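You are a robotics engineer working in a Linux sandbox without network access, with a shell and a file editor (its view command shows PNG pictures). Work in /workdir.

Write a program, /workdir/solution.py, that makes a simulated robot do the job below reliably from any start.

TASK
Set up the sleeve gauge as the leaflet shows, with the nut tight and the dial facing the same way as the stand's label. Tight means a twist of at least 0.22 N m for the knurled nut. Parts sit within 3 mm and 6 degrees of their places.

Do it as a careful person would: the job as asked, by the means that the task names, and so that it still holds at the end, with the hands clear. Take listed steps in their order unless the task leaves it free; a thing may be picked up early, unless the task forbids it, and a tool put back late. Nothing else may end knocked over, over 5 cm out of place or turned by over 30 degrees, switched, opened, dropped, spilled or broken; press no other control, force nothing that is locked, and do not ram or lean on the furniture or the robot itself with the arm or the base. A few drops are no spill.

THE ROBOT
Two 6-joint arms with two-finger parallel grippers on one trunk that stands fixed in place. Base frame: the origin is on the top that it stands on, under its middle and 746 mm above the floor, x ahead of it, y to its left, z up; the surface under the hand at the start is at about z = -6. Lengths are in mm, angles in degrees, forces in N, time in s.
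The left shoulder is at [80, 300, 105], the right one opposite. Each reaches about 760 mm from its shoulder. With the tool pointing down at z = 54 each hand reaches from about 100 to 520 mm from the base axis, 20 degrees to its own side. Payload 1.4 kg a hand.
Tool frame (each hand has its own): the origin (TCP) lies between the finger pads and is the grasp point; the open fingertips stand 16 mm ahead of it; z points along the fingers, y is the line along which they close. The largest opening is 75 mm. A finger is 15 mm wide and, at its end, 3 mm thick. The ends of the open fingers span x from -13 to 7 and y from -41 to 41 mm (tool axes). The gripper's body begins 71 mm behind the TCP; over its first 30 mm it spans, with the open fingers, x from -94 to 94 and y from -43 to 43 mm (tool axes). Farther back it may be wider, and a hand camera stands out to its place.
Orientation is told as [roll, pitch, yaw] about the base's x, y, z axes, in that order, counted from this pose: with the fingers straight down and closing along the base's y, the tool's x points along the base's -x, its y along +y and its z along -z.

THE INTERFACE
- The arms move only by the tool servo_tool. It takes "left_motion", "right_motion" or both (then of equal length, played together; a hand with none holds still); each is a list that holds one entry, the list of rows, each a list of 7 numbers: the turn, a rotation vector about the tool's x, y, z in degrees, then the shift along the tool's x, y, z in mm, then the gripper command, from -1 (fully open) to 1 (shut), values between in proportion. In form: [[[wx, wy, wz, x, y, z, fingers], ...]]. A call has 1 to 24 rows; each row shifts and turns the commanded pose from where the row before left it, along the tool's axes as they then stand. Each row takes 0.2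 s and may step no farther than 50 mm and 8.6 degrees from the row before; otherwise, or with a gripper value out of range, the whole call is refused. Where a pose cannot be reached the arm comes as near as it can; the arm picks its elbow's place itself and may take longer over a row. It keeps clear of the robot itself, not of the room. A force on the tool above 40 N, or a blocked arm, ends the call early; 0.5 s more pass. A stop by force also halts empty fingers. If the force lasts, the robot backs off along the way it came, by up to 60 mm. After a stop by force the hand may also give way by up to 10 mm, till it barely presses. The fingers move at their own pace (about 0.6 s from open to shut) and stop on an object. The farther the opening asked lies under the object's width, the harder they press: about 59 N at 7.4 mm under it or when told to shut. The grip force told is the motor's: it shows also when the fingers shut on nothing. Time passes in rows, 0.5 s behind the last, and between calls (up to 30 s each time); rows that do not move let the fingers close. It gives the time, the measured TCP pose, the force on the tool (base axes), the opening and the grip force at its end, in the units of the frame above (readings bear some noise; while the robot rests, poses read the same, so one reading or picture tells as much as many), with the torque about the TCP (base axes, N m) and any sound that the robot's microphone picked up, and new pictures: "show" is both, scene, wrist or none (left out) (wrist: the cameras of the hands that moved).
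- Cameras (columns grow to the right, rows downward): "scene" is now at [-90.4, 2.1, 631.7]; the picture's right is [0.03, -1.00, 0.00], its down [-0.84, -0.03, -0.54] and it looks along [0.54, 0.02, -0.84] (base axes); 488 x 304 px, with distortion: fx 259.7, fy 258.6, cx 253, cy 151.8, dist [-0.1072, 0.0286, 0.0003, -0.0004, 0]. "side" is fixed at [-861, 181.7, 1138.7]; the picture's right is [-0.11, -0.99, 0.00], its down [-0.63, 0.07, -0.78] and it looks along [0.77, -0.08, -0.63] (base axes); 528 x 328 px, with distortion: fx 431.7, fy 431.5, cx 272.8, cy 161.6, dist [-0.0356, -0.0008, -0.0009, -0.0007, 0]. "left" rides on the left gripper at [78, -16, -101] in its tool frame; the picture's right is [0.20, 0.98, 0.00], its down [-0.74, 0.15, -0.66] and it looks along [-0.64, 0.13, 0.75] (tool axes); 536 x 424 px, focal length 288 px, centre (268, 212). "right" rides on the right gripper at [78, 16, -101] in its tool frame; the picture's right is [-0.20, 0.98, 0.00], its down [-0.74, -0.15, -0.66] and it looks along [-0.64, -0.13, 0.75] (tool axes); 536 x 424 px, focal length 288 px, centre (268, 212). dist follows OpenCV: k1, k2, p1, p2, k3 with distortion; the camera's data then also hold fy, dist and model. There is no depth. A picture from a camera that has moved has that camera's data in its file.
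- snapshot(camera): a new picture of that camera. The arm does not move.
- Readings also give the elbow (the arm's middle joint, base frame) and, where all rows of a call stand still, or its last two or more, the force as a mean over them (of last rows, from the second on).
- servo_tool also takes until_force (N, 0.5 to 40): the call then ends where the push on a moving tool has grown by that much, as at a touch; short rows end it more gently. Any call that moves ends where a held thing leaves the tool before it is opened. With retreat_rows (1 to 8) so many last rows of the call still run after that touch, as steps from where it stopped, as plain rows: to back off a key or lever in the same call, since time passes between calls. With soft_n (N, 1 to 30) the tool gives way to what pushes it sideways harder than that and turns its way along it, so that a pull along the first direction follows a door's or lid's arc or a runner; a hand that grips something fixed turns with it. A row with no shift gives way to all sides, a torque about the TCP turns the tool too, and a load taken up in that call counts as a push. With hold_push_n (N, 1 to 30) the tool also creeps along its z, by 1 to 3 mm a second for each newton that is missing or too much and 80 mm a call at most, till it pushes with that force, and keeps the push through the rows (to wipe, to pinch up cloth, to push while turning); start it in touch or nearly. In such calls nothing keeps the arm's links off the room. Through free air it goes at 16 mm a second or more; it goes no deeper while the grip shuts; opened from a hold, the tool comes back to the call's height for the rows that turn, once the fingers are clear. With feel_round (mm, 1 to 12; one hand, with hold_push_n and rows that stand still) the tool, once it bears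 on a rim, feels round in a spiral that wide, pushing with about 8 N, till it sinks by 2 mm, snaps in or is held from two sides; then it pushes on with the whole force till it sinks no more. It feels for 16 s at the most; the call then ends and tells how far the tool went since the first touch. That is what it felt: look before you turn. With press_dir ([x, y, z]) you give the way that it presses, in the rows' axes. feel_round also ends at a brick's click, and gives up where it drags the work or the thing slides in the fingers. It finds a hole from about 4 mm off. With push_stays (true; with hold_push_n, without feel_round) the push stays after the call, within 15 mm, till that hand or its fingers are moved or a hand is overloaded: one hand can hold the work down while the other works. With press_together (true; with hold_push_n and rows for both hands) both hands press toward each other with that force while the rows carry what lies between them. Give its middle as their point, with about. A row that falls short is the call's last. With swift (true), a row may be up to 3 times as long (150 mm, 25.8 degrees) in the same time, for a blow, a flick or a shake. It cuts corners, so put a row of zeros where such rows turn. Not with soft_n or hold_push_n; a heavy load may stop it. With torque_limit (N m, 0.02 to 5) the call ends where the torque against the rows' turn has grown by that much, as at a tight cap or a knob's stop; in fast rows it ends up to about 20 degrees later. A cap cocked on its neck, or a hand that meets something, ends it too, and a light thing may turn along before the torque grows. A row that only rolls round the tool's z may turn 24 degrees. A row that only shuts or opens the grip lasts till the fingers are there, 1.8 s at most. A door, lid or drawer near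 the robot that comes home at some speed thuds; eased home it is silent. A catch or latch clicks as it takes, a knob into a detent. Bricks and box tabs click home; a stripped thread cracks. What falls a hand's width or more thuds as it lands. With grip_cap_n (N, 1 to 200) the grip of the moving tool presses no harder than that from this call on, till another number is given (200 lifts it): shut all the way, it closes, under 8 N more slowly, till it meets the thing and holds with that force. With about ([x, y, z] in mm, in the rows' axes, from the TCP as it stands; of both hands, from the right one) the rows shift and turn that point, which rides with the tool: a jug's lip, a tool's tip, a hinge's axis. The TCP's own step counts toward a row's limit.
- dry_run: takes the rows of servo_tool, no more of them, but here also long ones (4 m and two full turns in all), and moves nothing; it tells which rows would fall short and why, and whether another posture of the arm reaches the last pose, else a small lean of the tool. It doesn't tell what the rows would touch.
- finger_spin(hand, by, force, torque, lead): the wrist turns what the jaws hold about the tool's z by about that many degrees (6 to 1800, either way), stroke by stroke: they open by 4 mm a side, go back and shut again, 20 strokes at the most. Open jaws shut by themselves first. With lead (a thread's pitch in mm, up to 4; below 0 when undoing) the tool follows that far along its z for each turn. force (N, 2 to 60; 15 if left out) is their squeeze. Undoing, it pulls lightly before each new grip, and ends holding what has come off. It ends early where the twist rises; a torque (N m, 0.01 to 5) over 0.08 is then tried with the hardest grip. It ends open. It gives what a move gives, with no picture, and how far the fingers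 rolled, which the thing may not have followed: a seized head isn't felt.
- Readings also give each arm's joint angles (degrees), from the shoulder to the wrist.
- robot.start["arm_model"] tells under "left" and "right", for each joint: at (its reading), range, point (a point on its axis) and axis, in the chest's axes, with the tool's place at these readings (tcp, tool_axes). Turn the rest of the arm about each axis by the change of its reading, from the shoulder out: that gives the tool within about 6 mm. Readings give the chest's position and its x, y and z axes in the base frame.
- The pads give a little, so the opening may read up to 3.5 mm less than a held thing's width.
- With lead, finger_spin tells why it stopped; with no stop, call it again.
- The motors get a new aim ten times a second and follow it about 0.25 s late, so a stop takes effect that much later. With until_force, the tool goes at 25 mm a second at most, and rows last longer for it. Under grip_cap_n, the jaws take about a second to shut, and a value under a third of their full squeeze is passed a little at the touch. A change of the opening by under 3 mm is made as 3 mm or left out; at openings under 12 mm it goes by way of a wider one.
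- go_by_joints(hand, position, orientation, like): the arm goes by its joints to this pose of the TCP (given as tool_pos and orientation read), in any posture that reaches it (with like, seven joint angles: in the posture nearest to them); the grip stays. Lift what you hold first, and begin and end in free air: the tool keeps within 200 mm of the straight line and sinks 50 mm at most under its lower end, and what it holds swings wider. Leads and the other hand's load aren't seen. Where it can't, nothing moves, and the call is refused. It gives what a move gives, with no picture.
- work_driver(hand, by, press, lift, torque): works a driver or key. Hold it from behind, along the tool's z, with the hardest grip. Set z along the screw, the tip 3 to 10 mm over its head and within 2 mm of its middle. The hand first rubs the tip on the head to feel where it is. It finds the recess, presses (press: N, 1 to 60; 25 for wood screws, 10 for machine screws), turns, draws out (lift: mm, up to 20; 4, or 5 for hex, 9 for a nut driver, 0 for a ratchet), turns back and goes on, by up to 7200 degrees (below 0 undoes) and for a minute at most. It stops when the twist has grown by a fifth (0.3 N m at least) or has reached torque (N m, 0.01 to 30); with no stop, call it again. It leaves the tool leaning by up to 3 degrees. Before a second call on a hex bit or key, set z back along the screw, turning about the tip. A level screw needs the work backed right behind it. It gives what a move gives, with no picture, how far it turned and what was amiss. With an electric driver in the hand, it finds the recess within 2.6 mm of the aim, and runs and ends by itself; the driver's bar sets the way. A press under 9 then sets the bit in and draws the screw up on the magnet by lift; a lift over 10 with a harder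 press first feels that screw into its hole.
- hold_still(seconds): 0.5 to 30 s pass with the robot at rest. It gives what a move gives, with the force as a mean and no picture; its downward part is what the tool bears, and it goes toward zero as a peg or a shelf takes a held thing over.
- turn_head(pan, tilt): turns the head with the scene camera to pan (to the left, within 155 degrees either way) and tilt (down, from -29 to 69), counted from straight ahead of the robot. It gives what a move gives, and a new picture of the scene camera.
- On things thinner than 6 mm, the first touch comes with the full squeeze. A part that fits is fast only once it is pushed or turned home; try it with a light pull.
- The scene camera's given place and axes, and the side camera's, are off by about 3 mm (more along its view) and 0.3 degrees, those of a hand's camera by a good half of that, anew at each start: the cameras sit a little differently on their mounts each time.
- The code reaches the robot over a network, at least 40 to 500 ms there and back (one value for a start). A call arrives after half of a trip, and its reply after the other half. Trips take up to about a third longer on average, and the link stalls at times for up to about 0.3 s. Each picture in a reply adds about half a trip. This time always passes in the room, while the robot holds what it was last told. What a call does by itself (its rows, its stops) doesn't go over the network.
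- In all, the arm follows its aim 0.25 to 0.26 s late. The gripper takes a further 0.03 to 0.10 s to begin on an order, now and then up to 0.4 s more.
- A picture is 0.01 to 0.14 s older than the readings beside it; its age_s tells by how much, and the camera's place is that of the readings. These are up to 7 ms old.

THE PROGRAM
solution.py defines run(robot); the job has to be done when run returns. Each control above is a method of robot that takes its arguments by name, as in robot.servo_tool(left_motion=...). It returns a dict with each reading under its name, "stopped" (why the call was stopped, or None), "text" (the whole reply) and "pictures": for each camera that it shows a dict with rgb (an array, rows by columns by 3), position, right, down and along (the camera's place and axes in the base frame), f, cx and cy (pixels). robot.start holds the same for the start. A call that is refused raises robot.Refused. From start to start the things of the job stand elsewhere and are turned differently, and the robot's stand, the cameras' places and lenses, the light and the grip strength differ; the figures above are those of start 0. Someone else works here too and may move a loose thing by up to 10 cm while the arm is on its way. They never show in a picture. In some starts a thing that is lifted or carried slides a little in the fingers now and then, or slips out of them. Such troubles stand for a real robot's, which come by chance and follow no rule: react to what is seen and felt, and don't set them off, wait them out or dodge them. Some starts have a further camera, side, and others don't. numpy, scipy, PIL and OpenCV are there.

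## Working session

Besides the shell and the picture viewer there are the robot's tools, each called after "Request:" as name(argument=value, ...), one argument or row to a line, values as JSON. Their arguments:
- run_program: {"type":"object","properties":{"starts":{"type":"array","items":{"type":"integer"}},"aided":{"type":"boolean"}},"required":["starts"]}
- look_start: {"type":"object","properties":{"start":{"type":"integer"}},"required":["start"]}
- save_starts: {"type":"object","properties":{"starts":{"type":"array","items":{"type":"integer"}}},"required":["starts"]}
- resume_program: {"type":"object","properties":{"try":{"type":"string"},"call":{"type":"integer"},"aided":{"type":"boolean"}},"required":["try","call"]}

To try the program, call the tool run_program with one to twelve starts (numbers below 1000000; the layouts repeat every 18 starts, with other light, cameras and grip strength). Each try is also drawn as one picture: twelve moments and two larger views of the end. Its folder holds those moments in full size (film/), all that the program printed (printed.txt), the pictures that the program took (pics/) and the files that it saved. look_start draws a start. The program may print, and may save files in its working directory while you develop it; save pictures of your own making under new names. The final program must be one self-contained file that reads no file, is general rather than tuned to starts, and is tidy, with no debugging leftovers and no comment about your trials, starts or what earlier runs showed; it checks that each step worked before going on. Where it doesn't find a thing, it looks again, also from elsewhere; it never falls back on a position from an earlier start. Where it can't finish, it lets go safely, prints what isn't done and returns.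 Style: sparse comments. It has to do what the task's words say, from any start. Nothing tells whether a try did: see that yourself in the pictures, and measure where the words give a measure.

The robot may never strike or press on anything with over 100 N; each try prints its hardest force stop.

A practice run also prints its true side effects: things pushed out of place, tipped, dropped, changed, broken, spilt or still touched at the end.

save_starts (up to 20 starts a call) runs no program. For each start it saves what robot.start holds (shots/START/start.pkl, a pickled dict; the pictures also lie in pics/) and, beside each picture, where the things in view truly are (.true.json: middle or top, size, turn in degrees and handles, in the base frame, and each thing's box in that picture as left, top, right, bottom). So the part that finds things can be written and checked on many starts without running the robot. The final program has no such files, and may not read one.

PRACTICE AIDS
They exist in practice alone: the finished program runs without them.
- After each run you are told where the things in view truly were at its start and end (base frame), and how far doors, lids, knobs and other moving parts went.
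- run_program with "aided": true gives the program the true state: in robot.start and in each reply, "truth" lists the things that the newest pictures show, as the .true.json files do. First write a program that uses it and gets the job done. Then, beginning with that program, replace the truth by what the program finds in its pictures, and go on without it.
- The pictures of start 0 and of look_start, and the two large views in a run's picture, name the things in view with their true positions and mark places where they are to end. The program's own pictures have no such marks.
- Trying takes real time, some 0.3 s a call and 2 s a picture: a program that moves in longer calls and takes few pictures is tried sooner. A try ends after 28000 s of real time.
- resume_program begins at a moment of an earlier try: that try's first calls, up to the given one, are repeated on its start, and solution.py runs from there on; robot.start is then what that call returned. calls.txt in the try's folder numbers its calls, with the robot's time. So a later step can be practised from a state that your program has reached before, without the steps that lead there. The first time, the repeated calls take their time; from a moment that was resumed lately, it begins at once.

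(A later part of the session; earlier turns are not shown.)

```bash
cd /workdir && cat src/c_parts.py && cat src/g_room.py && cat dev/ed.py && cat dev/b
```

```text
def stand_shape():
    """Origin on the plate's top, x toward the pin, the label toward -y."""
    shape = box(0, 0, 209.6, 119.5, -20.3, -1.6)
    shape.edges[:, 12] = 0.15
    for x, y in itertools.product((-93, 93), (-48, 48)):
        shape += prism(circle(5.4, 6), 0, 4).moved(flat((x, y, 0), 30))
    for yaw, (at, half) in zip(every(90), [(22.6, 8), (28.6, 15)] * 2):
        stop = prism([(at, 0), (at + 7.8, 0), (at + 7.8, 6), (at + 1.8, 6), (at, 2.5)], -half, half)
        shape += stop.moved(flat((-50, 0, 0), yaw) @ spin(X, 90))
    shape += lathe((0, 0), (9.9, 0), (9.9, 64.2), (8.2, 66.7), (5.6, 66.7), (5.6, 80.5), (5, 82.2),
                   (0, 82.2)).moved(shift(25, 0, 0))
    return shape + lathe((0, 0), (4.85, 0), (4.85, 67.7), (2.8, 71), (0, 71)).moved(shift(75, 0, 0))


def vee_shape():
    outline = [(-22, -15), (0, -15), (22, -15), (22, 15), (13.9, 15), (0, 1), (-13.9, 15), (-22, 15)]
    return prism(outline, -27.9, 27.9, [[0, 1, 5, 6, 7], [1, 2, 3, 4, 5]]).moved(spin(X, 90))


def sleeve_shape():
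    shape = lathe((7.4, -39.9), (10.9, -39.9), (11.57, -39.1), (11.57, 39.1), (10.9, 39.9), (7.4, 39.9),
                  tones=(0, 0, -1, 0, 0, 0))
    shape.edges[abs(shape.edges[:, 2]) < 39.5, 12] = 0
    return shape


def arm_shape():
    ring = circle(17.85, 40)
    shape = prism(np.r_[np.roll(ring, 10, 0)[:21] + X * 50, ring[10:31] - X * 75], -5.8, 5.8)
    return shape + (hole(0, 10.5, -5.8, 5.8) + hole(50, 5.3, -5.8, 5.8) + hole(-75, 4.6, -5.8, 5.8)).stressed()


def nut_shape():
    """The hub is below; it is mostly the bore's rims that tell which way up the nut lies."""
    shape = lathe((6.9, -8.8), (13.2, -8.8), (13.2, -4.4), (16.8, -4.4), (17.7, -3.5), (17.7, 7.9), (16.8, 8.8),
                  (6.3, 8.8))
    shape.edges[:, 12:14] *= np.interp(norm(shape.edges[:, :2], axis=1), (7, 13.2, 16.5), (3, 0.3, 1))[:, None]
    return shape


def dial_shape():
    """The face looks along z and the stem points along -y."""
    case = lathe((0, -9), (24.7, -9), (26.6, -7.7), (26.6, 8), (24.56, 9), (1.5, 9), (0, 9),
                 tones=(-1, -1, -1, -1, 1, -1, 0))
    stem = lathe((0, 26), (7.8, 26), (7.8, 33), (3.86, 33), (3.86, 47.5), (1.86, 48.8), (1.86, 53.6), (0, 55))
    cap = lathe((0, 27), (3.5, 27), (3.5, 34.9), (0, 34.9))
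    shape = case + (stem.moved(spin(X, 90)) + cap.moved(spin(X, -90))).stressed()
    shape.par = 0.78
    return shape


def leaflet_shape():
    """A board that leans back along y; its solids are steps under it."""
    corners = np.array([[-210, -96, 2], [210, -96, 2], [210, 66, 264], [-210, 66, 264]], float)
    face = unit(np.cross(X, corners[2] - corners[1]))
    edges = sum((edge(p, q, -face, face) for p, q in zip(corners, np.roll(corners, -1, 0))), [])
    steps = np.linspace(corners[1], corners[2], 13)
    return Shape(edges, [box(0, (a[1] + 97) / 2, 420, 97 - a[1], a[2], b[2]).solids[0]
                         for a, b in zip(steps, steps[1:])])


STAND, LEAFLET = stand_shape(), leaflet_shape()
HOLDER = (box(-35, 0, 70, 70, 0, 29.8) + box(35, 0, 70, 69.3, 0, 10.5) + hole(-35, 4.4, 0, 29.8)
          + lathe((0, 10.5), (10, 10.5), (10, 22), (4.5, 22), (4.5, 26), (0, 26)).moved(shift(40, 0, 0)))
REST = box(0, 0, 50, 60, 0, 9) + box(0, 0, 24, 60, 9, 21.5)
PLATE = 22
FINGERTIP = np.array([[7, 0, 16], [-4, 0, 16], [-14, 0, 9], [-31, 0, -12]], float)
PAD = np.array([-0.5, 0, 9])


def grips(across, down, width, depth, middle=(0, 0, 0), cost=0.0, leans=range(-48, 49, 6)):
    """Grasps that close along one direction and reach to a depth past the middle along another."""
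    found = []
    for side, lean in itertools.product((1, -1), leans):
        R = turn(across * lean) @ np.c_[np.cross(across * side, down), across * side, down]
        lowest = ((FINGERTIP[:3] - PAD) @ R.T @ down).max()
        found.append((pose(R, middle + down * (depth - lowest) - R @ PAD), width, cost))
    return found


def upended(*turns):
    return np.array([pose(turn(t)) for t in ((0, 0, 0), *turns)])


class Thing:
    """Something on the table; T is its pose once it is known."""

    def __init__(self, name, shape, colour, alike=upended(), rests=upended()):
        self.name, self.shape, self.colour, self.alike = name, shape, colour, alike
        self.rests = [self.resting(R) for R in rests]
        self.radius = norm(shape.corners, axis=1).max()
        self.inside = 0.8 * shape.edges[::len(shape.edges) // 60, :3] + 0.2 * shape.edges[:, :3].mean(0)
        self.mark, self.level = Landmark(None), True

    def resting(self, turned):
        return up(-apply(turned, self.shape.corners)[:, 2].min()) @ turned

    def headings(self, rest):
        """The headings that tell apart for this way of lying."""
        same = ((rest @ self.alike @ inv(rest))[:, 2, 2] > 0.999).sum()
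        return np.arange(0, 360 / same, 5 if self.radius > 60 else 10)

    @property
    def T(self):
        return self.mark.T

    @T.setter
    def T(self, T):
        self.mark = Landmark(T)


class Part(Thing):
    """A part of the gauge: it goes in by `entry` to its seat on `base`, and is let go `drop` above it."""

    def __init__(self, name, mass, shape, colour, alike, rests, grasps, seat, entry, drop=0.0):
        super().__init__(name, shape, colour, alike, rests)
        self.grasps, self.widths, self.costs = map(np.array, zip(*grasps))
        self.mass, self.seat, self.entry, self.drop = mass, seat, entry, drop
        self.round, self.base, self.origins = len(alike) > 4, None, []
        self.haunts, self.letdowns = [], []  # where it has been, and where a hand went for it in vain

    @property
    def home(self):
        return self.base.T @ self.seat


def catalogue():
    """The parts in the leaflet's order."""
    round_, few = spin(Z, every(10)), range(-36, 37, 9)
    reversible = np.r_[round_, round_ @ spin(X, 180)]
    vee = Part('vee block', 0.43, vee_shape(), 'steel', upended(Z * 180), upended(X * 90, Y * 90, X * 180),
               grips(X, -Z, 44, 4) + grips(X, -Z, 44, 7, cost=2, leans=every(15))
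               + grips(Y, -Z, 56, 13, cost=3, leans=every(5)) + grips(Y, -Z, 56, 7, X * 14, 4, every(7.5)),
               shift(-50, 0, 15), 6)
    # In an off-centre grasp one finger wedges a round part off whatever it has rolled against.
    sleeve = Part('sleeve', 0.17, sleeve_shape(), 'black', reversible, upended(X * 90)[::-1],
                  grips(X, Y, 24, 3.2, leans=range(-66, 67, 6)) + grips(X, Y, 24, 3.2, X * 12, 6, few),
                  shift(-50, 0, 33) @ spin(X, 90), 6, 3)
    spacer = Part('spacer', 0.26, tube(10.5, 16.3, -27.1, 26.9), 'brass', reversible, upended(X * 90),
                  grips(X, -Z, 34, -3) + grips(X, -Z, 34, -3, cost=1, leans=(-60, -54, 54, 60))
                  + grips(X, Y, 34, 5, cost=2, leans=few) + grips(X, Y, 34, 5, X * 13, 6, few),
                  shift(25, 0, 27.5), 82)
    arm = Part('gauge arm', 0.14, arm_shape(), 'red', upended(X * 180), upended(),
               sum((grips(Y, -Z, 36, 3, X * x, cost) for x, cost in ((5, 0), (-15, 0.5), (25, 1.5), (-40, 3))), []),
               shift(25, 0, 61), 27)
    washer = Part('washer', 0.03, tube(6.6, 15.5, -2.6, 2.2), 'steel', reversible, upended(),
                  grips(X, -Z, 32, 4) + grips(X, -Z, 32, 1.8, cost=1), shift(25, 0, 70), 15, 2)
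    nut = Part('nut', 0.1, nut_shape(), 'black', round_, upended(X * 180, X * 90),
               grips(X, -Z, 36, 4) + grips(X, Y, 36, 6, cost=2) + grips(X, Z, 36, 6, cost=2)
               + grips(Z, Y, 18, 0, cost=6, leans=few), shift(25, 0, 82), 9)
    rim = sum((grips(turn(Z * a) @ X, down, 54, 6, cost=abs(a) / 12, leans=range(-42, 43, 6))
               for a in (0, -35, 35) for down in (Z, -Z)), [])
    dial = Part('dial', 0.12, dial_shape(), 'dial', upended(), upended(Y * 180),
                rim + grips(Z, -Y, 18, 0, leans=range(-45, 46, 9)), shift(-75, 0, 39) @ spin(X, 90), 22)
    sleeve.rests.insert(0, up(29) @ spin(X, 90))
    washer.rests.insert(0, up(25))
    return [vee, sleeve, spacer, arm, washer, nut, dial]


# ------------------------------------------------------------ robot models

def mirrored(points, opening):
    points = np.array(points, float)
    points[:, 1] += opening / 2
    other = points.copy()
    other[:, 1] *= -1
    return [points, other]


def finger_outline():
    """What a hand camera sees of its open fingers."""
    a, b = mirrored([(-48.7, 2.2, -33.2), (-31.3, 1.2, -12.2), (-13, 0.3, 8.8), (-4.1, 0, 15.8), (6.1, 0, 15.8),
                     (6.1, 2.8, 15.8), (6.4, 5.05, 2.2), (6.4, 7.45, -11.2), (6.4, 15.4, -30.2)], 75)
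    return Shape(sum((edge(p, q, -Z, Z, 0, -1) for line in (a, b[::-1]) for p, q in zip(line, line[1:])), []), [])


def hand_solids(opening):
    tip = [(7, 0, 16), (7, 2.8, 16), (-4, 0, 16), (-4, 2.8, 16), (-13, 0, 9), (-13, 4, 9)]
    knee = [(7, 1, -11), (7, 7.5, -11), (-31, 1, -11), (-31, 7.5, -11)]
    root = [(x, y, z) for x, z in ((7, -52), (-62, -52), (7, -70), (-90, -70)) for y in (3, 24)]
    return mirrored(tip + knee, opening) + mirrored(knee + root, opening) + box(-44, 0, 102, 90, -101, -61).solids


def hand_balls(opening, out):
    """Balls (x, y, z, radius) that fill the hand, the six at the fingertips first."""
    tips = [(5.5, 1.5, 14.5, 1.5), (-3, 1.5, 14.5, 1.5), (-12, 1.5, 8, 1.5)]
    finger = [(x, y, z, r) for xs, y, z, r in (((4, -7, -17), 2.5, 1, 3.5), ((3, -11, -25), 4, -11, 6),
                                               ((0, -18, -36), 8, -28, 10), ((-3, -25, -47), 12, -46, 14),
                                               ((-4, -28, -52, -80), 13, -68, 17)) for x in xs]
    body = [(x, y, -82, 26) for x in (-12, -44, -76) for y in (-26, 0, 26)]
    body += [(-44, 0, -120, 42), (-44, 0, -166, 50)]
    camera = [(78, -16 * out, -106, 29), (50, -10 * out, -118, 20), (20, 0, -120, 20)]
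    return np.vstack(mirrored(tips, opening) + mirrored(finger, opening) + [body, camera])


FINGERS = finger_outline()
LINK_BALLS = {1: [(0, 0, z, 48) for z in range(44, 265, 44)],
              2: [(x, 0, 60, 48) for x in range(45, 246, 40)], 3: [(0, 0, -40, 50)]}
FOOT = tube(0, 52, 0, 145) + box(0, 0, 84, 204, 0, 8)
UPPER_ARM = [tube(0, 46, z, z + 38).solids[0] for z in range(-38, 260, 38)]
MAST = [tube(0, radius, 0, top).solids[0] + X * x for radius, top, x in ((58, 75, -40), (30, 230, -52), (30, 400, -85))]


# ---------------------------------------------------------------- planning

PARK = np.array([30, -30, 12, -6, 0, 0.0])
GUARD = 16  # the robot keeps about this far from itself


class Room:
    """Distance to the nearest obstacle; solids count from their top down to the table."""

    CORNER, CELL, FAR = np.array([-330, -780, 0]), 3, 78

    def __init__(self, solids, balls=(), within=None, margin=0):
        self.field = np.full((420, 520, 190), self.FAR, np.uint8) if within is None else within.field.copy()
        for solid in solids:
            low, block = self.window(solid.min(0) * [1, 1, 0] - margin, solid.max(0) + margin)
            free = np.ones(block.shape[:2], np.uint8)
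            if block.size:
                cells = np.rint((solid - self.CORNER) / self.CELL - low).astype(np.int32)
                cv2.fillConvexPoly(free, cv2.convexHull(cells[:, [1, 0]].copy()), 0)
                aside = cv2.distanceTransform(free, cv2.DIST_L2, 5).clip(0, 99) * self.CELL
                above = (np.arange(block.shape[2], dtype=np.float32) * self.CELL - float(solid[:, 2].max())).clip(0)
                distance = np.sqrt(aside[..., None] ** 2 + above ** 2) + 0.5 - margin
                np.minimum(block, distance.clip(0), out=block, casting='unsafe')
        for centre, radius in zip(*balls):
            low, block = self.window(centre - radius, centre + radius)
            cells, corner = np.ogrid[tuple(map(slice, block.shape))], self.CORNER + low * self.CELL - centre
            square = sum((i * self.CELL + d).astype(np.float32) ** 2 for i, d in zip(cells, corner))
            np.minimum(block, (np.sqrt(square) - float(radius)).clip(0), out=block, casting='unsafe')

    def window(self, low, high):
        low, high = (((p - self.CORNER) / self.CELL).astype(int).clip(0) for p in (low - self.FAR, high + self.FAR))
        return low, self.field[tuple(map(slice, low, high))]

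    def distance(self, points):
        cells = np.rint((points - self.CORNER) / self.CELL).astype(int)
        return self.field.ravel()[np.ravel_multi_index(np.moveaxis(cells, -1, 0), self.field.shape, 'clip')]

    def clearances(self, arm, q, opening):
        """Free space round each of the arm's balls in these postures."""
        centres, radii = arm.balls(q, opening)
        free = np.minimum(self.distance(centres), centres[..., 2]) - radii
        hand = slice(len(hand_balls(0, 0)))
        local = apply(inv(arm.frames(q)[1]), centres[:, hand])
        local[..., 2] -= local[..., 2].clip(0, LINKS[2, 2])
        from_upper_arm = norm(local, axis=-1) - radii[hand] - 48
        from_upper_arm[:, :-3] -= GUARD
        free[:, hand] = np.minimum(free[:, hand], from_upper_arm)
        return free

    def clearance(self, arm, q):
        free = self.clearances(arm, q, arm.width).min(1)
        if arm.load:
            points = apply(arm.frames(q)[-1] @ arm.hold, arm.load.shape.edges[::len(arm.load.shape.edges) // 90, :3])
            free = np.minimum(free, np.minimum(self.distance(points), points[..., 2]).min(1))
        return free

    def route(self, arm, goal):
        """The shortest of some ways to a posture that stays clear of everything."""
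        start, rise = arm.q, -np.eye(6)[1]
        ends = [(start + rise * a, goal + rise * b) for a, b in itertools.product((0, 5, 12, 22, 35), repeat=2)]
        tucked = [np.r_[q[0], PARK[1:4], 0, q[5]] for q in (start, (start + goal) / 2, goal)]
        rng = np.random.default_rng(0)
        detours = [[], tucked[1:2], tucked[::2]] + [[q] for q in tucked[1] + rng.normal(size=(12, 6)) * 22]
        routes = [np.array([start, a, *detour, b, goal]) for a, b in ends for detour in detours]
        routes.sort(key=lambda r: norm(np.diff(r, axis=0), axis=1).sum())
        margins, tight = self.clearance(arm, np.array([start, goal])), []
        known = len(arm.barred)
        for route in routes:
            path = filled(route, 1.5)
            if arm.room(route[1:]).min() < min(0, arm.room(start)) or arm.risk(path, known).max() > 0.8:
                continue
            needed = np.minimum(margins - 3 + norm(path[:, None] - [start, goal], axis=2), 22).min(1)
            spare = (self.clearance(arm, path) - needed).min()
            if spare >= 0 and arm.permits(route[1:]):
                return route[1:]
            if -4 < spare < 0:
                tight.append((spare, route[1:]))
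        for _, route in sorted(tight, key=lambda option: -option[0])[:4]:
            if arm.permits(route):
                return route
        arm.bar(goal)
        raise Setback(f'there is no clear way for the {arm.hand} arm')

    def vantage(self, arm, point, distance, earlier=(), axis=None):
        """The cost and posture of a good look at a point: unlike the earlier ones, and aslant to an axis."""
        rng = np.random.default_rng(0)
        azimuth, tilt, roll, stretch = rng.uniform((0, 0, 0, 0.9), (360, 60, 360, 1.4), (5000, 4)).T
        tools = spin(Z, azimuth) @ spin(Y, tilt) @ spin(Z, roll) @ pose(DOWN)
        sight = apply(tools, [unit([-0.45, 0.1 * arm.out, 0.9])])[:, 0]
        eyes = point - sight * distance * stretch[:, None]
        tools[:, :3, 3] = eyes - (tools @ arm.camera)[:, :3, 3]
        q, room = arm.reach(tools)
        cost = norm((q - arm.q) * [1, 1, 1, 1, 1, 0.5], axis=1) / 90 + (angle(sight, -Z) / 35) ** 4 + 2 * stretch
        for T in earlier:
            cost += 2 * np.exp(-(angle(sight, point - T[:3, 3]) / 30) ** 2)
            cost += 0.4 * (tools @ arm.camera)[:, :3, 0] @ T[:3, 0]
        if axis is not None:
            cost += ((abs(sight @ axis) - 0.77) / 0.11) ** 2
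        rays = point - sight[:, None] * np.linspace(70, distance * 0.9, 10)[:, None]
        cost += 0.2 * (25.0 - self.distance(rays).min(1)).clip(0) + 10 * arm.risk(q)
        good = np.flatnonzero(room > 4)
        good = good[self.clearances(arm, q[good], 75).min(1) > 25] if len(good) else good
        if not len(good):
            return np.inf, None
        best = good[cost[good].argmin()]
        return cost[best], q[best]

    def stations(self, arm, poses, grasps, widths, lift, margin=3.0):
        """Cost (poses by grasps) of holding a part there, with room to come straight down by lift."""
        tools = poses[:, None] @ grasps
        cost = np.full(tools.shape[:2], np.inf)
        for width in np.unique(widths):
            where = np.nonzero((tools[..., 2, 2] < -0.25) & (abs(tools[..., 2, 1]) < 0.6) & (widths == width))
            q, room = arm.reach(up(np.array([0, lift]))[:, None] @ tools[where])
            room = room.min(0)
            where, q, room = tuple(w[room > margin] for w in where), q[0, room > margin], room[room > margin]
            if not len(room):
                continue
            T = tools[where]
            free = self.clearances(arm, q, min(width + 12, 75))
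            tips, rest = free[:, :6].min(1), free[:, 6:].min(1)
            floor = apply(T, FINGERTIP)[..., 2].min(1) - abs(T[:, 2, 1]) * (width / 2 + 6)
            lean = (angle(T[:, :3, 2], -Z) / 30) ** 2 + (T[:, 2, 1] / 0.2) ** 2
            strain = 1.5 * np.exp((margin - room) / 4) + (q[:, 4] / 65) ** 6 + (q[:, 2].clip(None, 0) / 55) ** 6
            crowding = 4 * np.exp(-rest / 5) + np.exp(-tips / 3) + 12 * arm.risk(q)
            clear = (floor > margin / 2 - 1) & (tips > margin / 2 - 2.6) & (rest > margin - 3)
            cost[where] = np.where(clear, lean + strain + crowding, np.inf)
        return cost
def sub(f,a,b,n=1):
    import glob
    p=glob.glob(f'/workdir/src/{f}*')[0] if len(f)<3 else f
    s=open(p).read()
    assert a in s,('missing',a[:60])
    open(p,'w').write(s.replace(a,b) if n==0 else s.replace(a,b,n))
def between(f,a,z,b):
    import glob
    p=glob.glob(f'/workdir/src/{f}*')[0] if len(f)<3 else f
    s=open(p).read();i=s.index(a);j=s.index(z,i+1) if z else len(s)
    open(p,'w').write(s[:i]+b+s[j:])
cat /workdir/src/*.py /workdir/dev/x_log.py ${1:+/workdir/dev/$1.py} > /workdir/solution.py
```

```bash
cd /workdir && grep -n "MAST\|self.feet\|\.body" src/*.py && cat src/i_job.py src/j_job.py
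```

```text
src/c_parts.py:203:MAST = [tube(0, radius, 0, top).solids[0] + X * x for radius, top, x in ((58, 75, -40), (30, 230, -52), (30, 400, -85))]
src/h_scene.py:79:        self.feet = Shape([], MAST + [apply(arm.pedestal, solid) for arm in self.arms for solid in FOOT.solids])
src/h_scene.py:82:        self.body = Room(self.feet.solids + guarded + [MAST[0] * [1, 1.1, 1.1] + X * 8], margin=GUARD)
src/h_scene.py:83:        self.fixed = Room(unknown.solids, within=self.body)
src/h_scene.py:132:        blocks = [(self.feet, np.eye(4))] + [(LEAFLET, self.leaflet.T)] * (self.leaflet.T is not None)
src/h_scene.py:156:        for shape, T in self.others(*but) + [(self.feet, np.eye(4))]:
src/h_scene.py:177:        blocks = self.others(thing, self.leaflet) + [(self.feet, np.eye(4))]
src/h_scene.py:279:            if max(view.worth(circle(50, 8) + point) for view in views) < 0.6 and self.body.distance(point) > 10:
src/h_scene.py:310:            self.fixed = Room(solids + CLUTTER.solids, within=self.body)
src/h_scene.py:313:        self.fixed = Room(solids, within=self.body)


# ---------------------------------------------------------------- handling

GAPE = 16


class Site:
    """A place for a part: `seat` in the frame of the thing `base`, or on the table if there is none.
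    The part meets it `entry` above the seat, and is let go `drop` above it."""

    def __init__(self, base, seat, entry=0.0, drop=0.0, cost=0.0):
        self.base, self.seat, self.entry, self.drop, self.cost = base, seat, entry, drop, cost
        self.lift = max(entry + 14, 32)

    @property
    def T(self):
        return self.base.T @ self.seat if self.base else self.seat


class Handling(Scene):
    """Taking parts and putting them down."""

    def in_seat(self, part, T):
        seat = part.home
        miss = min((gap(seat @ like, T) for like in part.alike), key=norm)
        if part.round:
            miss[:3] -= seat[:3, 2] * (miss[:3] @ seat[:3, 2])
        return norm(miss[3:]) < 2.3 and norm(miss[:3] / [8, 8, 4]) < 1

    def stopovers(self, part, rests=()):
        """Free places where a part can be laid down and taken anew."""
        free = cv2.distanceTransform((self.bare & ~self.taken(part)).astype(np.uint8), cv2.DIST_L2, 5) * 3
        reach = np.sort([norm(TABLE[..., :2] - arm.base[:2, 3], axis=2) for arm in self.arms], 0)
        merit = np.minimum(free - min(part.radius, 40) - 15, 40) * (abs(reach[0] - 345) < 125) / (1 + reach[1] / 200)
        rests = rests or [rest for rest in part.rests if np.allclose(rest, part.resting(rest))]
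        sites = []
        for _ in range(8):
            if merit.max() > 0:
                spot = TABLE.reshape(-1, 3)[merit.argmax()].astype(float)
                merit *= norm(TABLE - spot, axis=2) > 100
                sites += [Site(None, flat(spot, yaw) @ rest, cost=2.0 * (k > 0))
                          for k, rest in enumerate(rests) for yaw in part.headings(rest) if yaw % 30 == 0]
        sites = [site for site in sites
                 if sample(free, (apply(site.T, part.shape.corners) - TABLE[0, 0])[:, 1::-1] / 3).min() > 12]
        if part is self.dial:
            holes = [(self.holder, (-35, 0, 63), 5.0)]
            if self.beam in self.fitted:
                holes.append((self.beam, part.seat[:3, 3], 3.0))
            sites += [Site(base, flat(at, yaw) @ spin(X, 90), part.entry, cost=cost)
                      for base, at, cost in holes if base.T is not None for yaw in every(10)]
        return sites

    def plan(self, part, goals):
        """The next carry on the cheapest way to a goal: arm, grasp, site, and how the part is
        counted among its like poses at either end."""
        rooms = [self.room(arm, part) for arm in self.arms]
        sites, table = [], []
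        for more in (lambda: [Site(None, part.T, cost=np.inf), *goals], lambda: self.stopovers(part)):
            for site in more():
                poses = up(site.drop) @ site.T @ part.alike
                sites.append(site)
                table.append([room.stations(arm, poses, part.grasps, part.widths, site.lift)
                              for arm, room in zip(self.arms, rooms)])
            costs, extra = np.min(table, 2), np.array([site.cost for site in sites])
            ahead = np.where([site in goals for site in sites], 0, np.inf)
            for _ in range(4):
                onward = costs + (ahead + extra)[:, None, None]
                total = costs + onward.min(0) + part.costs + 4
                ahead = np.minimum(ahead, total.min((1, 2)))
            if ahead[0] < 15:
                break
        if not np.isfinite(ahead[0]):
            return None
        a, g = np.unravel_index(total[0].argmin(), total[0].shape)
        n = onward[:, a, g].argmin()
        note(f'  plan {part.name} {self.arms[a].hand} grasp {g} site {n} cost {ahead[0]:.1f} pick {costs[0, a, g]:.1f} put {costs[n, a, g]:.1f}')
        return self.arms[a], g, sites[n], *(part.alike[table[k][a][:, g].argmin()] for k in (0, n))

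    @staticmethod
    def hover(arm, tool):
        return next((height for height in (55, 44) if arm.reach(up(height) @ tool)[1] > 3), 32)

    def approves(self, arm, tool, lift):
        """Whether the robot is willing to come down to a pose."""
        above, down = arm.posture(up(np.array([lift, 0])) @ tool)
        with contextlib.suppress(Setback):
            if arm.permits([*self.room(arm).route(arm, above), down]):
                return True
        arm.bar(down)
        return False

    def fetch(self, part, goals):
        """Takes a part by a plan that the robot approves of; gives the arm, the site and the like pose."""
        for _ in range(12):
            if (plan := self.plan(part, goals)) is None:
                break
            arm, g, site, taken_as, put_as = plan
            self.park(self.other(arm))
            arm.grip(part.widths[g] + GAPE)
            start, end = part.T @ taken_as @ part.grasps[g], site.T @ put_as @ part.grasps[g]
            if self.approves(arm, start, self.hover(arm, start)) and self.approves(arm, end, site.lift):
                self.take(arm, part, g, taken_as)
                return arm, site, put_as
        part.letdowns.append(part.T[:3, 3])
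        raise OutOfReach(f'the {part.name} cannot be taken where it lies')

    def make_room(self, part):
        """Lays aside a loose part that is close to this one."""
        def distance(other):
            return norm((other.T - part.T)[:2, 3])
        loose = [p for p in self.parts if p is not part and p.T is not None and p not in self.fitted]
        for neighbour in sorted(loose, key=distance):
            if distance(neighbour) < 150:
                with contextlib.suppress(OutOfReach):
                    self.find(neighbour)
                    sites = [site for site in self.stopovers(neighbour) if distance(site) > 180]
                    return self.place(*self.fetch(neighbour, sites))

    def approach(self, arm, part, grasp):
        """Brings the open fingers round a part, looking on the way; gives the part's pose."""
        hover = self.hover(arm, part.T @ grasp)
        self.move(arm, arm.posture(up(hover) @ part.T @ grasp))
        for height in (hover / 2, 4):
            T = self.sight(self.look(arm), part)
            if T is None:
                part.letdowns.append(part.T[:3, 3])
                raise Setback(f'the {part.name} is not where it was seen')
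            arm.glide(up(height) @ T @ grasp)
        arm.settle(T @ grasp)
        return T

    def take(self, arm, part, g, like):
        grasp, width = like @ part.grasps[g], part.widths[g]
        T = self.approach(arm, part, grasp)
        held = inv(T @ like) @ arm.tool @ pose(p=PAD)
        note('  grasp miss', gap(T @ grasp, arm.tool), 'tilt', angle(arm.tool[:3, 2], -Z).round())
        arm.grip(0)
        note('  width', arm.width)
        if abs(arm.width + 1 - width) > 4:
            part.letdowns.append(T[:3, 3])
            arm.grip(width + GAPE)
            raise Setback(f'the fingers did not close on the {part.name}')
        # Closing fingers square the part up and centre it between them.
        across = part.grasps[g][:3, 1]
        held = nudge(held, np.r_[np.degrees(np.cross(held[:3, 1], across)), -across * (held[:3, 3] @ across)])
        if part.level and norm((T - self.stand.T)[:2, 3]) > 90:
            part.origins = [Site(None, T, drop=1.0, cost=-0.5)]
        arm.load, arm.hold, arm.girth, part.T = part, pose(p=PAD) @ inv(held), arm.width, None
        self.withdraw(arm)
        self.check_hold(arm, self.look(arm))

    def check_hold(self, arm, view):
        """Measures how the part sits in the fingers; it may have slid a little, or far."""
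        tool, part, others = arm.tool, arm.load, self.others(arm.load)
        T, axes = tool @ arm.hold, np.kron(np.eye(2), tool[:3, :3])
        spreads = (0.5, 0.9, 0.5, 0.7, 0.3, 0.7), (1, 6, 1, 4, 0.4, 4)
        firm, slid = (axes * np.square(spread) @ axes.T for spread in spreads)
        slides = pose(p=np.mgrid[-30:31:10, 0:1, -30:31:10].reshape(3, -1, 1).T + PAD)
        poses = tool @ slides @ spin(Y, np.arange(-42, 43, 6)[:, None]) @ pose(p=-PAD) @ arm.hold
        guesses = search([view], part.shape, poses.reshape(-1, 4, 4), 6, 1.5, 6, tool[:3, [0, 2]].T)
        trials = []
        for guess, spread, reach in [(T, firm, 6), (T, slid, 16)] + [(guess, slid, 8) for _, guess in guesses]:
            fit = Fit([view], part.shape, guess, spread, others, reach)
            handicap = 0.06 * (spread is slid) + 0.05 * (guess is not T)
            trials.append((fit.score - handicap, fit.blend(view, guess, spread)))
        note('    hold', part.name, f'{trials[0][0]:.2f} n0', [round(float(t), 2) for t in (trials[1][0], max(trials[2:], key=first)[0])], gap(arm.hold, inv(tool) @ max(trials, key=first)[1]), 'SLID' * int(max(trials, key=first)[0] > trials[0][0]))
        arm.hold = inv(tool) @ max(trials, key=first)[1]
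        if part in (self.nut, self.dial) and self.vote(view, part, tool @ arm.hold) < -1.5:
            arm.hold = arm.hold @ OVER
            raise Setback(f'the {part.name} is held the wrong way round')

    def line_up(self, arm, site, like, aside):
        """Brings the held part just above its site; gives the tool's pose for the seat and the part's foot."""
        for height in (site.entry + 7, site.entry + 3)[:1 + bool(site.base)]:
            view = self.look(arm)
            self.check_hold(arm, view)
            base = self.sight(view, site.base) if site.base else None
            T = pose(p=aside) @ (site.T if base is None else base @ site.seat) @ like
            tool = T @ inv(arm.hold)
            foot = apply(inv(tool), np.r_[T[:2, 3], apply(T, arm.load.shape.corners)[:, 2].min()])
            note('    off', gap(up(height) @ T, arm.tool @ arm.hold))
            arm.settle(up(height) @ tool, foot, 0.6 if site.base else 1.5)
        return tool, foot

    def lower(self, arm, tool, foot, bottom):
        """Lowers the held part step by step, swaying it where it catches; gives the height at which it stopped."""
        def height():
            return (apply(arm.tool, foot) - apply(tool, foot))[2]
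        level, sways = height(), list(circle(1.8, 8))
        while height() > bottom + 0.7 and level > height() - 6:
            if sways and height() > max(level + 2.5, bottom + 4):
                level, aside = height() - 3.5, sways.pop()
            else:
                level, aside = min(level - (2.5 if level > bottom + 2 else 1.5), height() - 1), 0
            arm.correct(pose(p=Z * level + aside) @ tool, foot)
            fine(f'      level {level:.1f}', aside, apply(arm.tool, foot) - apply(tool, foot), gap(tool, arm.tool)[:3], np.array(arm.reply[arm.hand + '_force']))
        return height()

    def put(self, arm, site, like):
        self.move(arm, arm.posture(up(site.lift) @ site.T @ like @ inv(arm.hold)))
        for aside in [np.zeros(3)] * 2 + list(circle(1.3, 5)):
            tool, foot = self.line_up(arm, site, like, aside)
            left = self.lower(arm, tool, foot, site.drop)
            note('  lowered', arm.load.name, f'{left - site.drop:.1f}', apply(arm.tool, foot) - apply(tool, foot), 'tilt', angle(arm.tool[:3, 2], -Z).round())
            if left < site.drop + np.clip(site.entry / 3, 3, 9):
                if site.drop:
                    arm.settle(up(site.drop) @ tool, foot, 0.8)
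                return
            note('  BLOCKED')
            arm.glide(up(max(4, site.entry + 7 - left)) @ arm.tool)
        raise Setback(f'the {arm.load.name} does not go in')

    def release(self, arm, T):
        arm.relax()
        arm.load.T, arm.load.level, arm.load = T, True, None
        arm.grip(arm.width + GAPE)
        self.withdraw(arm)

    def place(self, arm, site, like):
        self.put(arm, site, like)
        self.release(arm, site.T)

    def set_aside(self, arm):
        """Puts down what the hand holds, wherever that is easiest."""
        part, room, grasp = arm.load, self.room(arm), inv(arm.hold)[None]
        hanging = part.resting(pose(DOWN @ arm.hold[:3, :3]))
        for sites in (self.stopovers(part) + part.origins, self.stopovers(part, [hanging])):
            costs = np.array([room.stations(arm, site.T @ part.alike, grasp, np.array([arm.width]), site.lift, 1)[:, 0]
                              + 10 * site.cost for site in sites])
            if np.isfinite(costs).any():
                n, k = np.unravel_index(costs.argmin(), costs.shape)
                return self.place(arm, sites[n], part.alike[k])
        raise Setback(f'there is no place to put the {part.name} down')

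    def recover(self):
        """After a setback, gets the hands empty and out in the open."""
        for arm in self.arms:
            if arm.load:
                with contextlib.suppress(Setback):
                    arm.grip(0)
            if not arm.parked and self.room(arm).clearance(arm, arm.q[None])[0] < 20:
                arm.relax()
                if not arm.load and arm.width > arm.opening + 2:
                    arm.grip(arm.width + GAPE)
                self.withdraw(arm)
            arm.regain()
            if arm.load:
                self.set_aside(arm)

    def withdraw(self, arm):
        """Takes the hand straight up, or back along its fingers, as far as it may go."""
        tool = arm.tool
        for back, length in itertools.product((0, 0.5, 2), (48, 32, 20)):
            goal = pose(p=length * unit(Z - back * tool[:3, 2])) @ tool
            q, room = arm.reach(goal)
            if room > 0 and arm.reach(tool)[1] > -3:
                if arm.permits([np.clip(q + arm.trim + arm.DRAG * np.sign(q - arm.q), *arm.limits)]):
                    return arm.glide(goal)
        if arm.permits([q := arm.q - 6 * np.eye(6)[1]]):
            arm.follow([q], 0.4)


# ----------------------------------------------------------------- the job

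PITCH, TIGHT = 1.75, 0.4  # the twist that is read includes some friction of the joints


class Job(Handling):
    """The leaflet's steps, each one checked and tried again if need be."""

    troubled = False

    def seated(self, part, views):
        """Whether the views show a part in its seat, rather than somewhere near it."""
        seat, others = part.home, self.others(part)
        fit = Fit(views, part.shape, seat, [0.02, 0.02, 2, 2, 2, 0.1], others)
        rival = max((Fit(views, part.shape, up(h) @ seat, [3] * 6, others, 12) for h in (0, 6)), key=lambda f: f.score)
        note('  seated', part.name, f'{fit.score:.2f} n{fit.count}', gap(seat, fit.T)[2:], f'{rival.score:.2f}', gap(seat, rival.T))
        part.level = fit.score > 0.25 and self.in_seat(part, (rival if rival.score > fit.score + 0.12 else fit).T)
        part.T = fit.T if part.level else rival.T
        return part.level

    def views_of(self, part):
        """Two views of a part's seat, each placed by the part's base as it shows there."""
        views = [self.look(arm) for arm in self.arms if not arm.parked]
        views += self.inspect(part.home[:3, 3], 200, 2 - len(views), earlier=views)
        seen = [(view, inv(T) @ view.T) for view in views if (T := self.sight(view, part.base)) is not None]
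        for view, eye in seen:
            view.T = part.base.T @ eye
        return views

    def confirm(self, part):
        views = self.views_of(part)
        if self.seated(part, views) and part is self.dial and self.turned_over(views, part, part.T):
            part.T = part.T @ OVER
        return part.level and self.in_seat(part, part.T)

    def about_stud(self, tool, degrees):
        axis = self.nut.home
        return axis @ spin(Z, degrees) @ inv(axis) @ tool

    def arc(self, arm, room, tool, lift):
        """How far the tool can swing about the stud either way, at this height and lifted."""
        yaws = np.arange(-235, 236, 5)
        (q, low), (_, high) = (arm.reach(self.about_stud(up(h) @ tool, yaws)) for h in (0, lift))
        free = room.clearances(arm, np.nan_to_num(q), 50)
        good = (low > 4) & (high > 3) & (free[:, 6:].min(1) > 0) & (free[:, 30:].min(1) > 10)
        runs = ndimage.label(good | (yaws == 0))[0]
        return yaws[runs == runs[yaws == 0]][[0, -1]]

    def stroke(self, arm, start, degrees, step):
        """Turns the held nut clockwise; tells whether it came tight."""
        for turns in np.linspace(0, degrees, 4 * (degrees // step + 1) + 1)[1:].reshape(-1, 4):
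            arm.trail(up(-turns * PITCH / 360) @ self.about_stud(start, -turns), 1)
            if arm.twist > TIGHT:
                arm.send([arm.aim] * 4)
            fine('      twist', turns[-1], arm.twist, arm.aim - arm.q, arm.reply[f'{arm.hand}_gripper_force'])
            if tight := arm.twist > TIGHT:
                break
        arm.relax()
        return tight

    def start_nut(self, arm, site, like):
        """Presses the nut on the stud and turns it, till it stands a light pull; gives how far it was turned."""
        low, high = self.arc(arm, self.room(arm), site.T @ like @ inv(arm.hold), site.lift)
        high = min(high - 5, max(0, low + 160))
        span, like = max(0, high - low - 5), spin(Z, high) @ like
        for _ in range(6):
            self.put(arm, site, like)
            self.stroke(arm, up(-3) @ site.T @ like @ inv(arm.hold), span, 15)
            height = arm.tool[2, 3]
            arm.settle(up(9) @ arm.tool, tolerance=3.5, tries=3)
            note('  pull', span, f'{arm.tool[2, 3] - height:.1f}', np.array(arm.reply[arm.hand + '_force']), gap(site.T, arm.tool @ arm.hold)[3:])
            if arm.tool[2, 3] < height + 4.4:
                break
            arm.glide(up(8) @ arm.tool)
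        self.release(arm, site.T)
        return span

    def run_nut_down(self, turned):
        nut, seat, options = self.nut, self.nut.home, []
        for arm in self.arms:
            room = self.room(arm, nut)
            costs = room.stations(arm, seat @ nut.alike, nut.grasps, nut.widths, 30)
            for g in np.flatnonzero(np.isfinite(costs.min(0)) & (nut.costs == 0)):
                tool = seat @ nut.alike[costs[:, g].argmin()] @ nut.grasps[g]
                low, high = self.arc(arm, room, tool, 30)
                span = min(high - low - 5, 180)
                tool = self.about_stud(tool, (low + high + span) / 2)
                options.append((span - 5 * costs[:, g].min(), span, arm, tool))
        _, span, arm, tool = max(options, key=first, default=(0, 0, None, None))
        if span < 15:
            raise Setback('there is no room to turn the nut')
        note('  strokes', arm.hand, span, 'tilt', angle(tool[:3, 2], -Z).round(), 'first', turned)
        self.park(self.other(arm))
        arm.grip(52)
        self.move(arm, arm.posture(up(30) @ tool))
        tight = 0
        while (left := nut.entry - turned * PITCH / 360) > -6:
            start, nut.T, nut.level = up(max(0, left)) @ tool, up(max(0, left)) @ seat, False
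            arm.settle(start)
            arm.grip(28)
            if abs(arm.width - 35) > 3:
                break
            tight = tight + 1 if self.stroke(arm, up(-1) @ arm.tool, span, 21 if left > 2 else 7) else 0
            arm.grip(52)
            if tight == 2:
                note('  tight after', turned)
                return self.withdraw(arm)
            back = (heading(start[:3, 1]) - heading(arm.tool[:3, 1]) + 30) % 360 - 30
            arm.trail(self.about_stud(start, np.linspace(-back, 0, 30)), 1)
            turned += back
        raise Setback('the nut does not come tight')

    def attempt(self, part):
        """One carry of a part toward its seat; tells whether it is seated after that."""
        goal = Site(part.base, part.seat, part.entry, part.drop)
        if part is self.nut:
            goal = Site(self.stand, up(part.entry) @ part.seat, 2)
        elif part.T is not None and not part.level and norm((part.T - goal.T)[:2, 3]) < 40 and self.confirm(part):
            return True
        self.find(part)
        offset = (part.T - goal.T)[:3, 3]
        if part is self.nut and norm(offset[:2]) < 3 and angle(part.T[:3, 2], Z) < 12:
            self.run_nut_down(-offset[2] * 360 / PITCH)
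        elif self.in_seat(part, part.T):
            return True
        else:
            try:
                arm, site, like = self.fetch(part, [goal])
            except OutOfReach:
                self.make_room(part)
                raise
            if part is self.nut and site is goal:
                self.run_nut_down(self.start_nut(arm, site, like))
            else:
                self.place(arm, site, like)
            if site is not goal:
                return False
        return self.confirm(part)

    def persist(self, step, *arguments, tries=10):
        """Repeats a step until it tells of success, getting over setbacks in between."""
        for _ in range(tries):
            try:
                if self.troubled:
                    self.recover()
                self.troubled = False
                if step(*arguments):
                    return True
            except (Setback, self.robot.Refused, ValueError) as trouble:
                print('Setback:', trouble)
                note('SETBACK', trouble, *[traceback.format_exc()] * (not isinstance(trouble, Setback)))
                self.troubled = True
        return False

    def assemble(self):
        if not self.persist(self.survey, tries=3):
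            return
        for part in self.parts:
            if part.T is None:
                self.persist(self.find, part, tries=1)
        for part in self.parts:
            note('==', part.name)
            if part is self.beam and not self.persist(self.confirm, self.sleeve, tries=3):
                if not self.persist(self.attempt, self.sleeve, tries=4):
                    return self.fitted.remove(self.sleeve)
            if part is self.dial:
                self.persist(self.confirm, self.beam, tries=2)
            if not self.persist(self.attempt, part):
                return
            self.fitted.append(part)

    def stand_back(self):
        self.recover()
        for arm in self.arms:
            self.park(arm)
        return True


def run(robot):
    job = Job(robot)
    job.assemble()
    clear = job.persist(job.stand_back, tries=3)
    if missing := [part.name for part in job.parts if part not in job.fitted]:
        print('Not done:', ', '.join(missing))
    else:
        print('The gauge is set up.' if clear else 'The gauge is set up, but the hands are not clear of it.')
```

```bash
cd /workdir && cat dev/syn.py; cat dev/x_drop.py; cat dev/s; cat dev/final.py
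```

```text
"syn.py from to: planner on synthetic layouts"
exec(open('dev/mc.py').read().split("if __name__")[0])
import gc
FS=sorted(glob.glob('dev/state/*.pkl'))
def synth(seed):
    rng=np.random.default_rng(seed);job=scene(FS[seed%len(FS)]);U=rng.uniform
    def clear(t,T,gap_=12):
        free=cv2.distanceTransform((~job.taken(t)).astype(np.uint8),cv2.DIST_L2,5)*3
        return sample(free,(apply(T,t.shape.edges[::3,:3])-TABLE[0,0])[:,1::-1]/3).min()>gap_
    while 1:
        for t in job.things: t.T=None
        wide=seed%4==0
        S=flat((U(230,480),U(-290,290),22),U(-150,-40)) if wide else flat((U(240,360),U(-160,130),22),U(-108,-60))
        if not clear(job.stand,S,40): continue
        job.stand.T=S;G=S@up(-22);job.leaflet.T=G@flat((U(-120,100),U(315,370),0),U(-16,16))
        L=LEAFLET.moved(job.leaflet.T)
        if any(L.holds(circle(60,12)+[396,y,100]).any() for y in (295,-295)): continue
        ok=True
        for t,lo,hi,yaw in ((job.holder,(160,-10),(300,190),25),(job.rest,(-340,-85),(-160,185),36),(job.beam,(-50,-255),(335,150),180),(job.vee,(-350,-190),(60,195),180),(job.spacer,(-370,-100),(120,200),180),(job.nut,(-140,-140),(300,190),180),(job.dial,(-140,-215),(350,250),180)):
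            for _ in range(60):
                T=G@flat(np.r_[U(lo,hi),0],U(-yaw,yaw))@t.rests[int(t is job.dial and U()<.25)]
                d=min(norm((T-a.base)[:2,3]) for a in job.arms)
                if 125<d<560 and T[0,3]>30 and clear(t,T): t.T=T;break
            else: ok=False;break
        if ok: break
    job.sleeve.T=job.rest.T@job.sleeve.rests[0];job.washer.T=job.holder.T@shift(40,0,25)
    loc=apply(inv(G),TABLE.reshape(-1,3)).reshape(TABLE.shape)
    job.bare=(abs(loc[...,0])<600)&(loc[...,1]>-330)&(loc[...,1]<450)&(TABLE[...,0]>40)&(abs(TABLE[...,1])<600)&~job.taken()
    job.fixed=Room(STAND.moved(S).solids+(LEAFLET+WALL).moved(job.leaflet.T).solids,within=job.body)
    return job
def goal(job,p): return Site(p.base,p.seat,p.entry,p.drop) if p is not job.nut else Site(job.stand,up(p.entry)@p.seat,2)
if __name__=='__main__':
  bad=0
  for seed in range(int(sys.argv[1]),int(sys.argv[2])):
    gc.collect();job=synth(seed)
    for p in job.parts:
        if not job.plan(p,[goal(job,p)]):
            near=min((norm(apply(t.T,t.shape.edges[::4,:3])[:,None,:2]-apply(p.T,p.shape.corners[::2])[:,:2],axis=2).min().round(),t.name) for t in job.things if t is not p and t.T is not None and (p.name,t.name) not in(('sleeve','sleeve rest'),('washer','dial holder')))
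            keep={o:o.T for o in job.parts if o is not p and o not in job.fitted and norm((o.T-p.T)[:2,3])<150}
            for o in keep: o.T=None
            alone=bool(job.plan(p,[goal(job,p)]))
            g=goal(job,p);f=lambda T,l:[int(np.isfinite(job.room(a,p).stations(a,T@p.alike,p.grasps,p.widths,l)).any(0).sum()) for a in job.arms]
            print(seed,p.name,'room helps' if alone else 'NO',p.T[:2,3].round(),'stand',job.stand.T[:2,3].round(),round(heading(job.stand.T[:3,0])),'reach',min(norm((p.T-a.base)[:2,3]) for a in job.arms).round(),*near,'pick',f(p.T,32),'put',f(up(g.drop)@g.T,g.lift),flush=True)
            for o in keep: o.T=keep[o]
        p.T=p.home;job.fitted.append(p)
  print('done',sys.argv[1:])
import random as _r
_put=Handling.put;_dropped=set()
def _p(s,arm,site,like):
    part=arm.load
    if part.name not in _dropped and site.base is not None and _r.random()<0.75:
        _dropped.add(part.name)
        path=filled(np.vstack([arm.q,*s.room(arm).route(arm,arm.posture(up(site.lift)@site.T@like@inv(arm.hold)))]),1)
        f=_r.uniform(0.25,1);arm.follow(path[1:max(2,int(f*len(path)))]);note('DROP',part.name,round(f,2),apply(inv(s.stand.T),arm.tool[:3,3]))
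        part.T,part.level,arm.load=arm.tool@arm.hold,False,None
        arm.grip(arm.width+8);arm.grip(0);raise Setback('test drop')
    _dropped.add(part.name) if site.base is not None else 0
    _put(s,arm,site,like)
Handling.put=_p
python /workdir/dev/j.py $1; for r in /workdir/runs/$1*; do /workdir/dev/n ${r##*/} | grep -E "SETBACK|pull" | sed "s/^/${r##*start} /; s/SETBACK the //; s/arm stopped in row.*: the held.*/slip/; s/\(pull [^ ]* [^ ]*\).*/\1/" | cut -c1-90; done | tr '\n' ';'; date
"builds the final solution.py: the sources without their logging statements"
import ast,glob,re
src=''.join(open(f).read() for f in sorted(glob.glob('/workdir/src/*.py')));drop=set()
for n in ast.walk(ast.parse(src)):
    if isinstance(n,ast.Expr) and isinstance(n.value,ast.Call) and getattr(n.value.func,'id','') in('note','fine'): drop|=set(range(n.lineno,n.end_lineno+1))
out=''.join(l for i,l in enumerate(src.splitlines(True),1) if i not in drop)
assert not re.search(r'\b(note|fine|truth|open)\(',out);compile(out,'s','exec');open('/workdir/solution.py','w').write(out);print(out.count('\n'),'lines; longest',max(map(len,out.split('\n'))))
```

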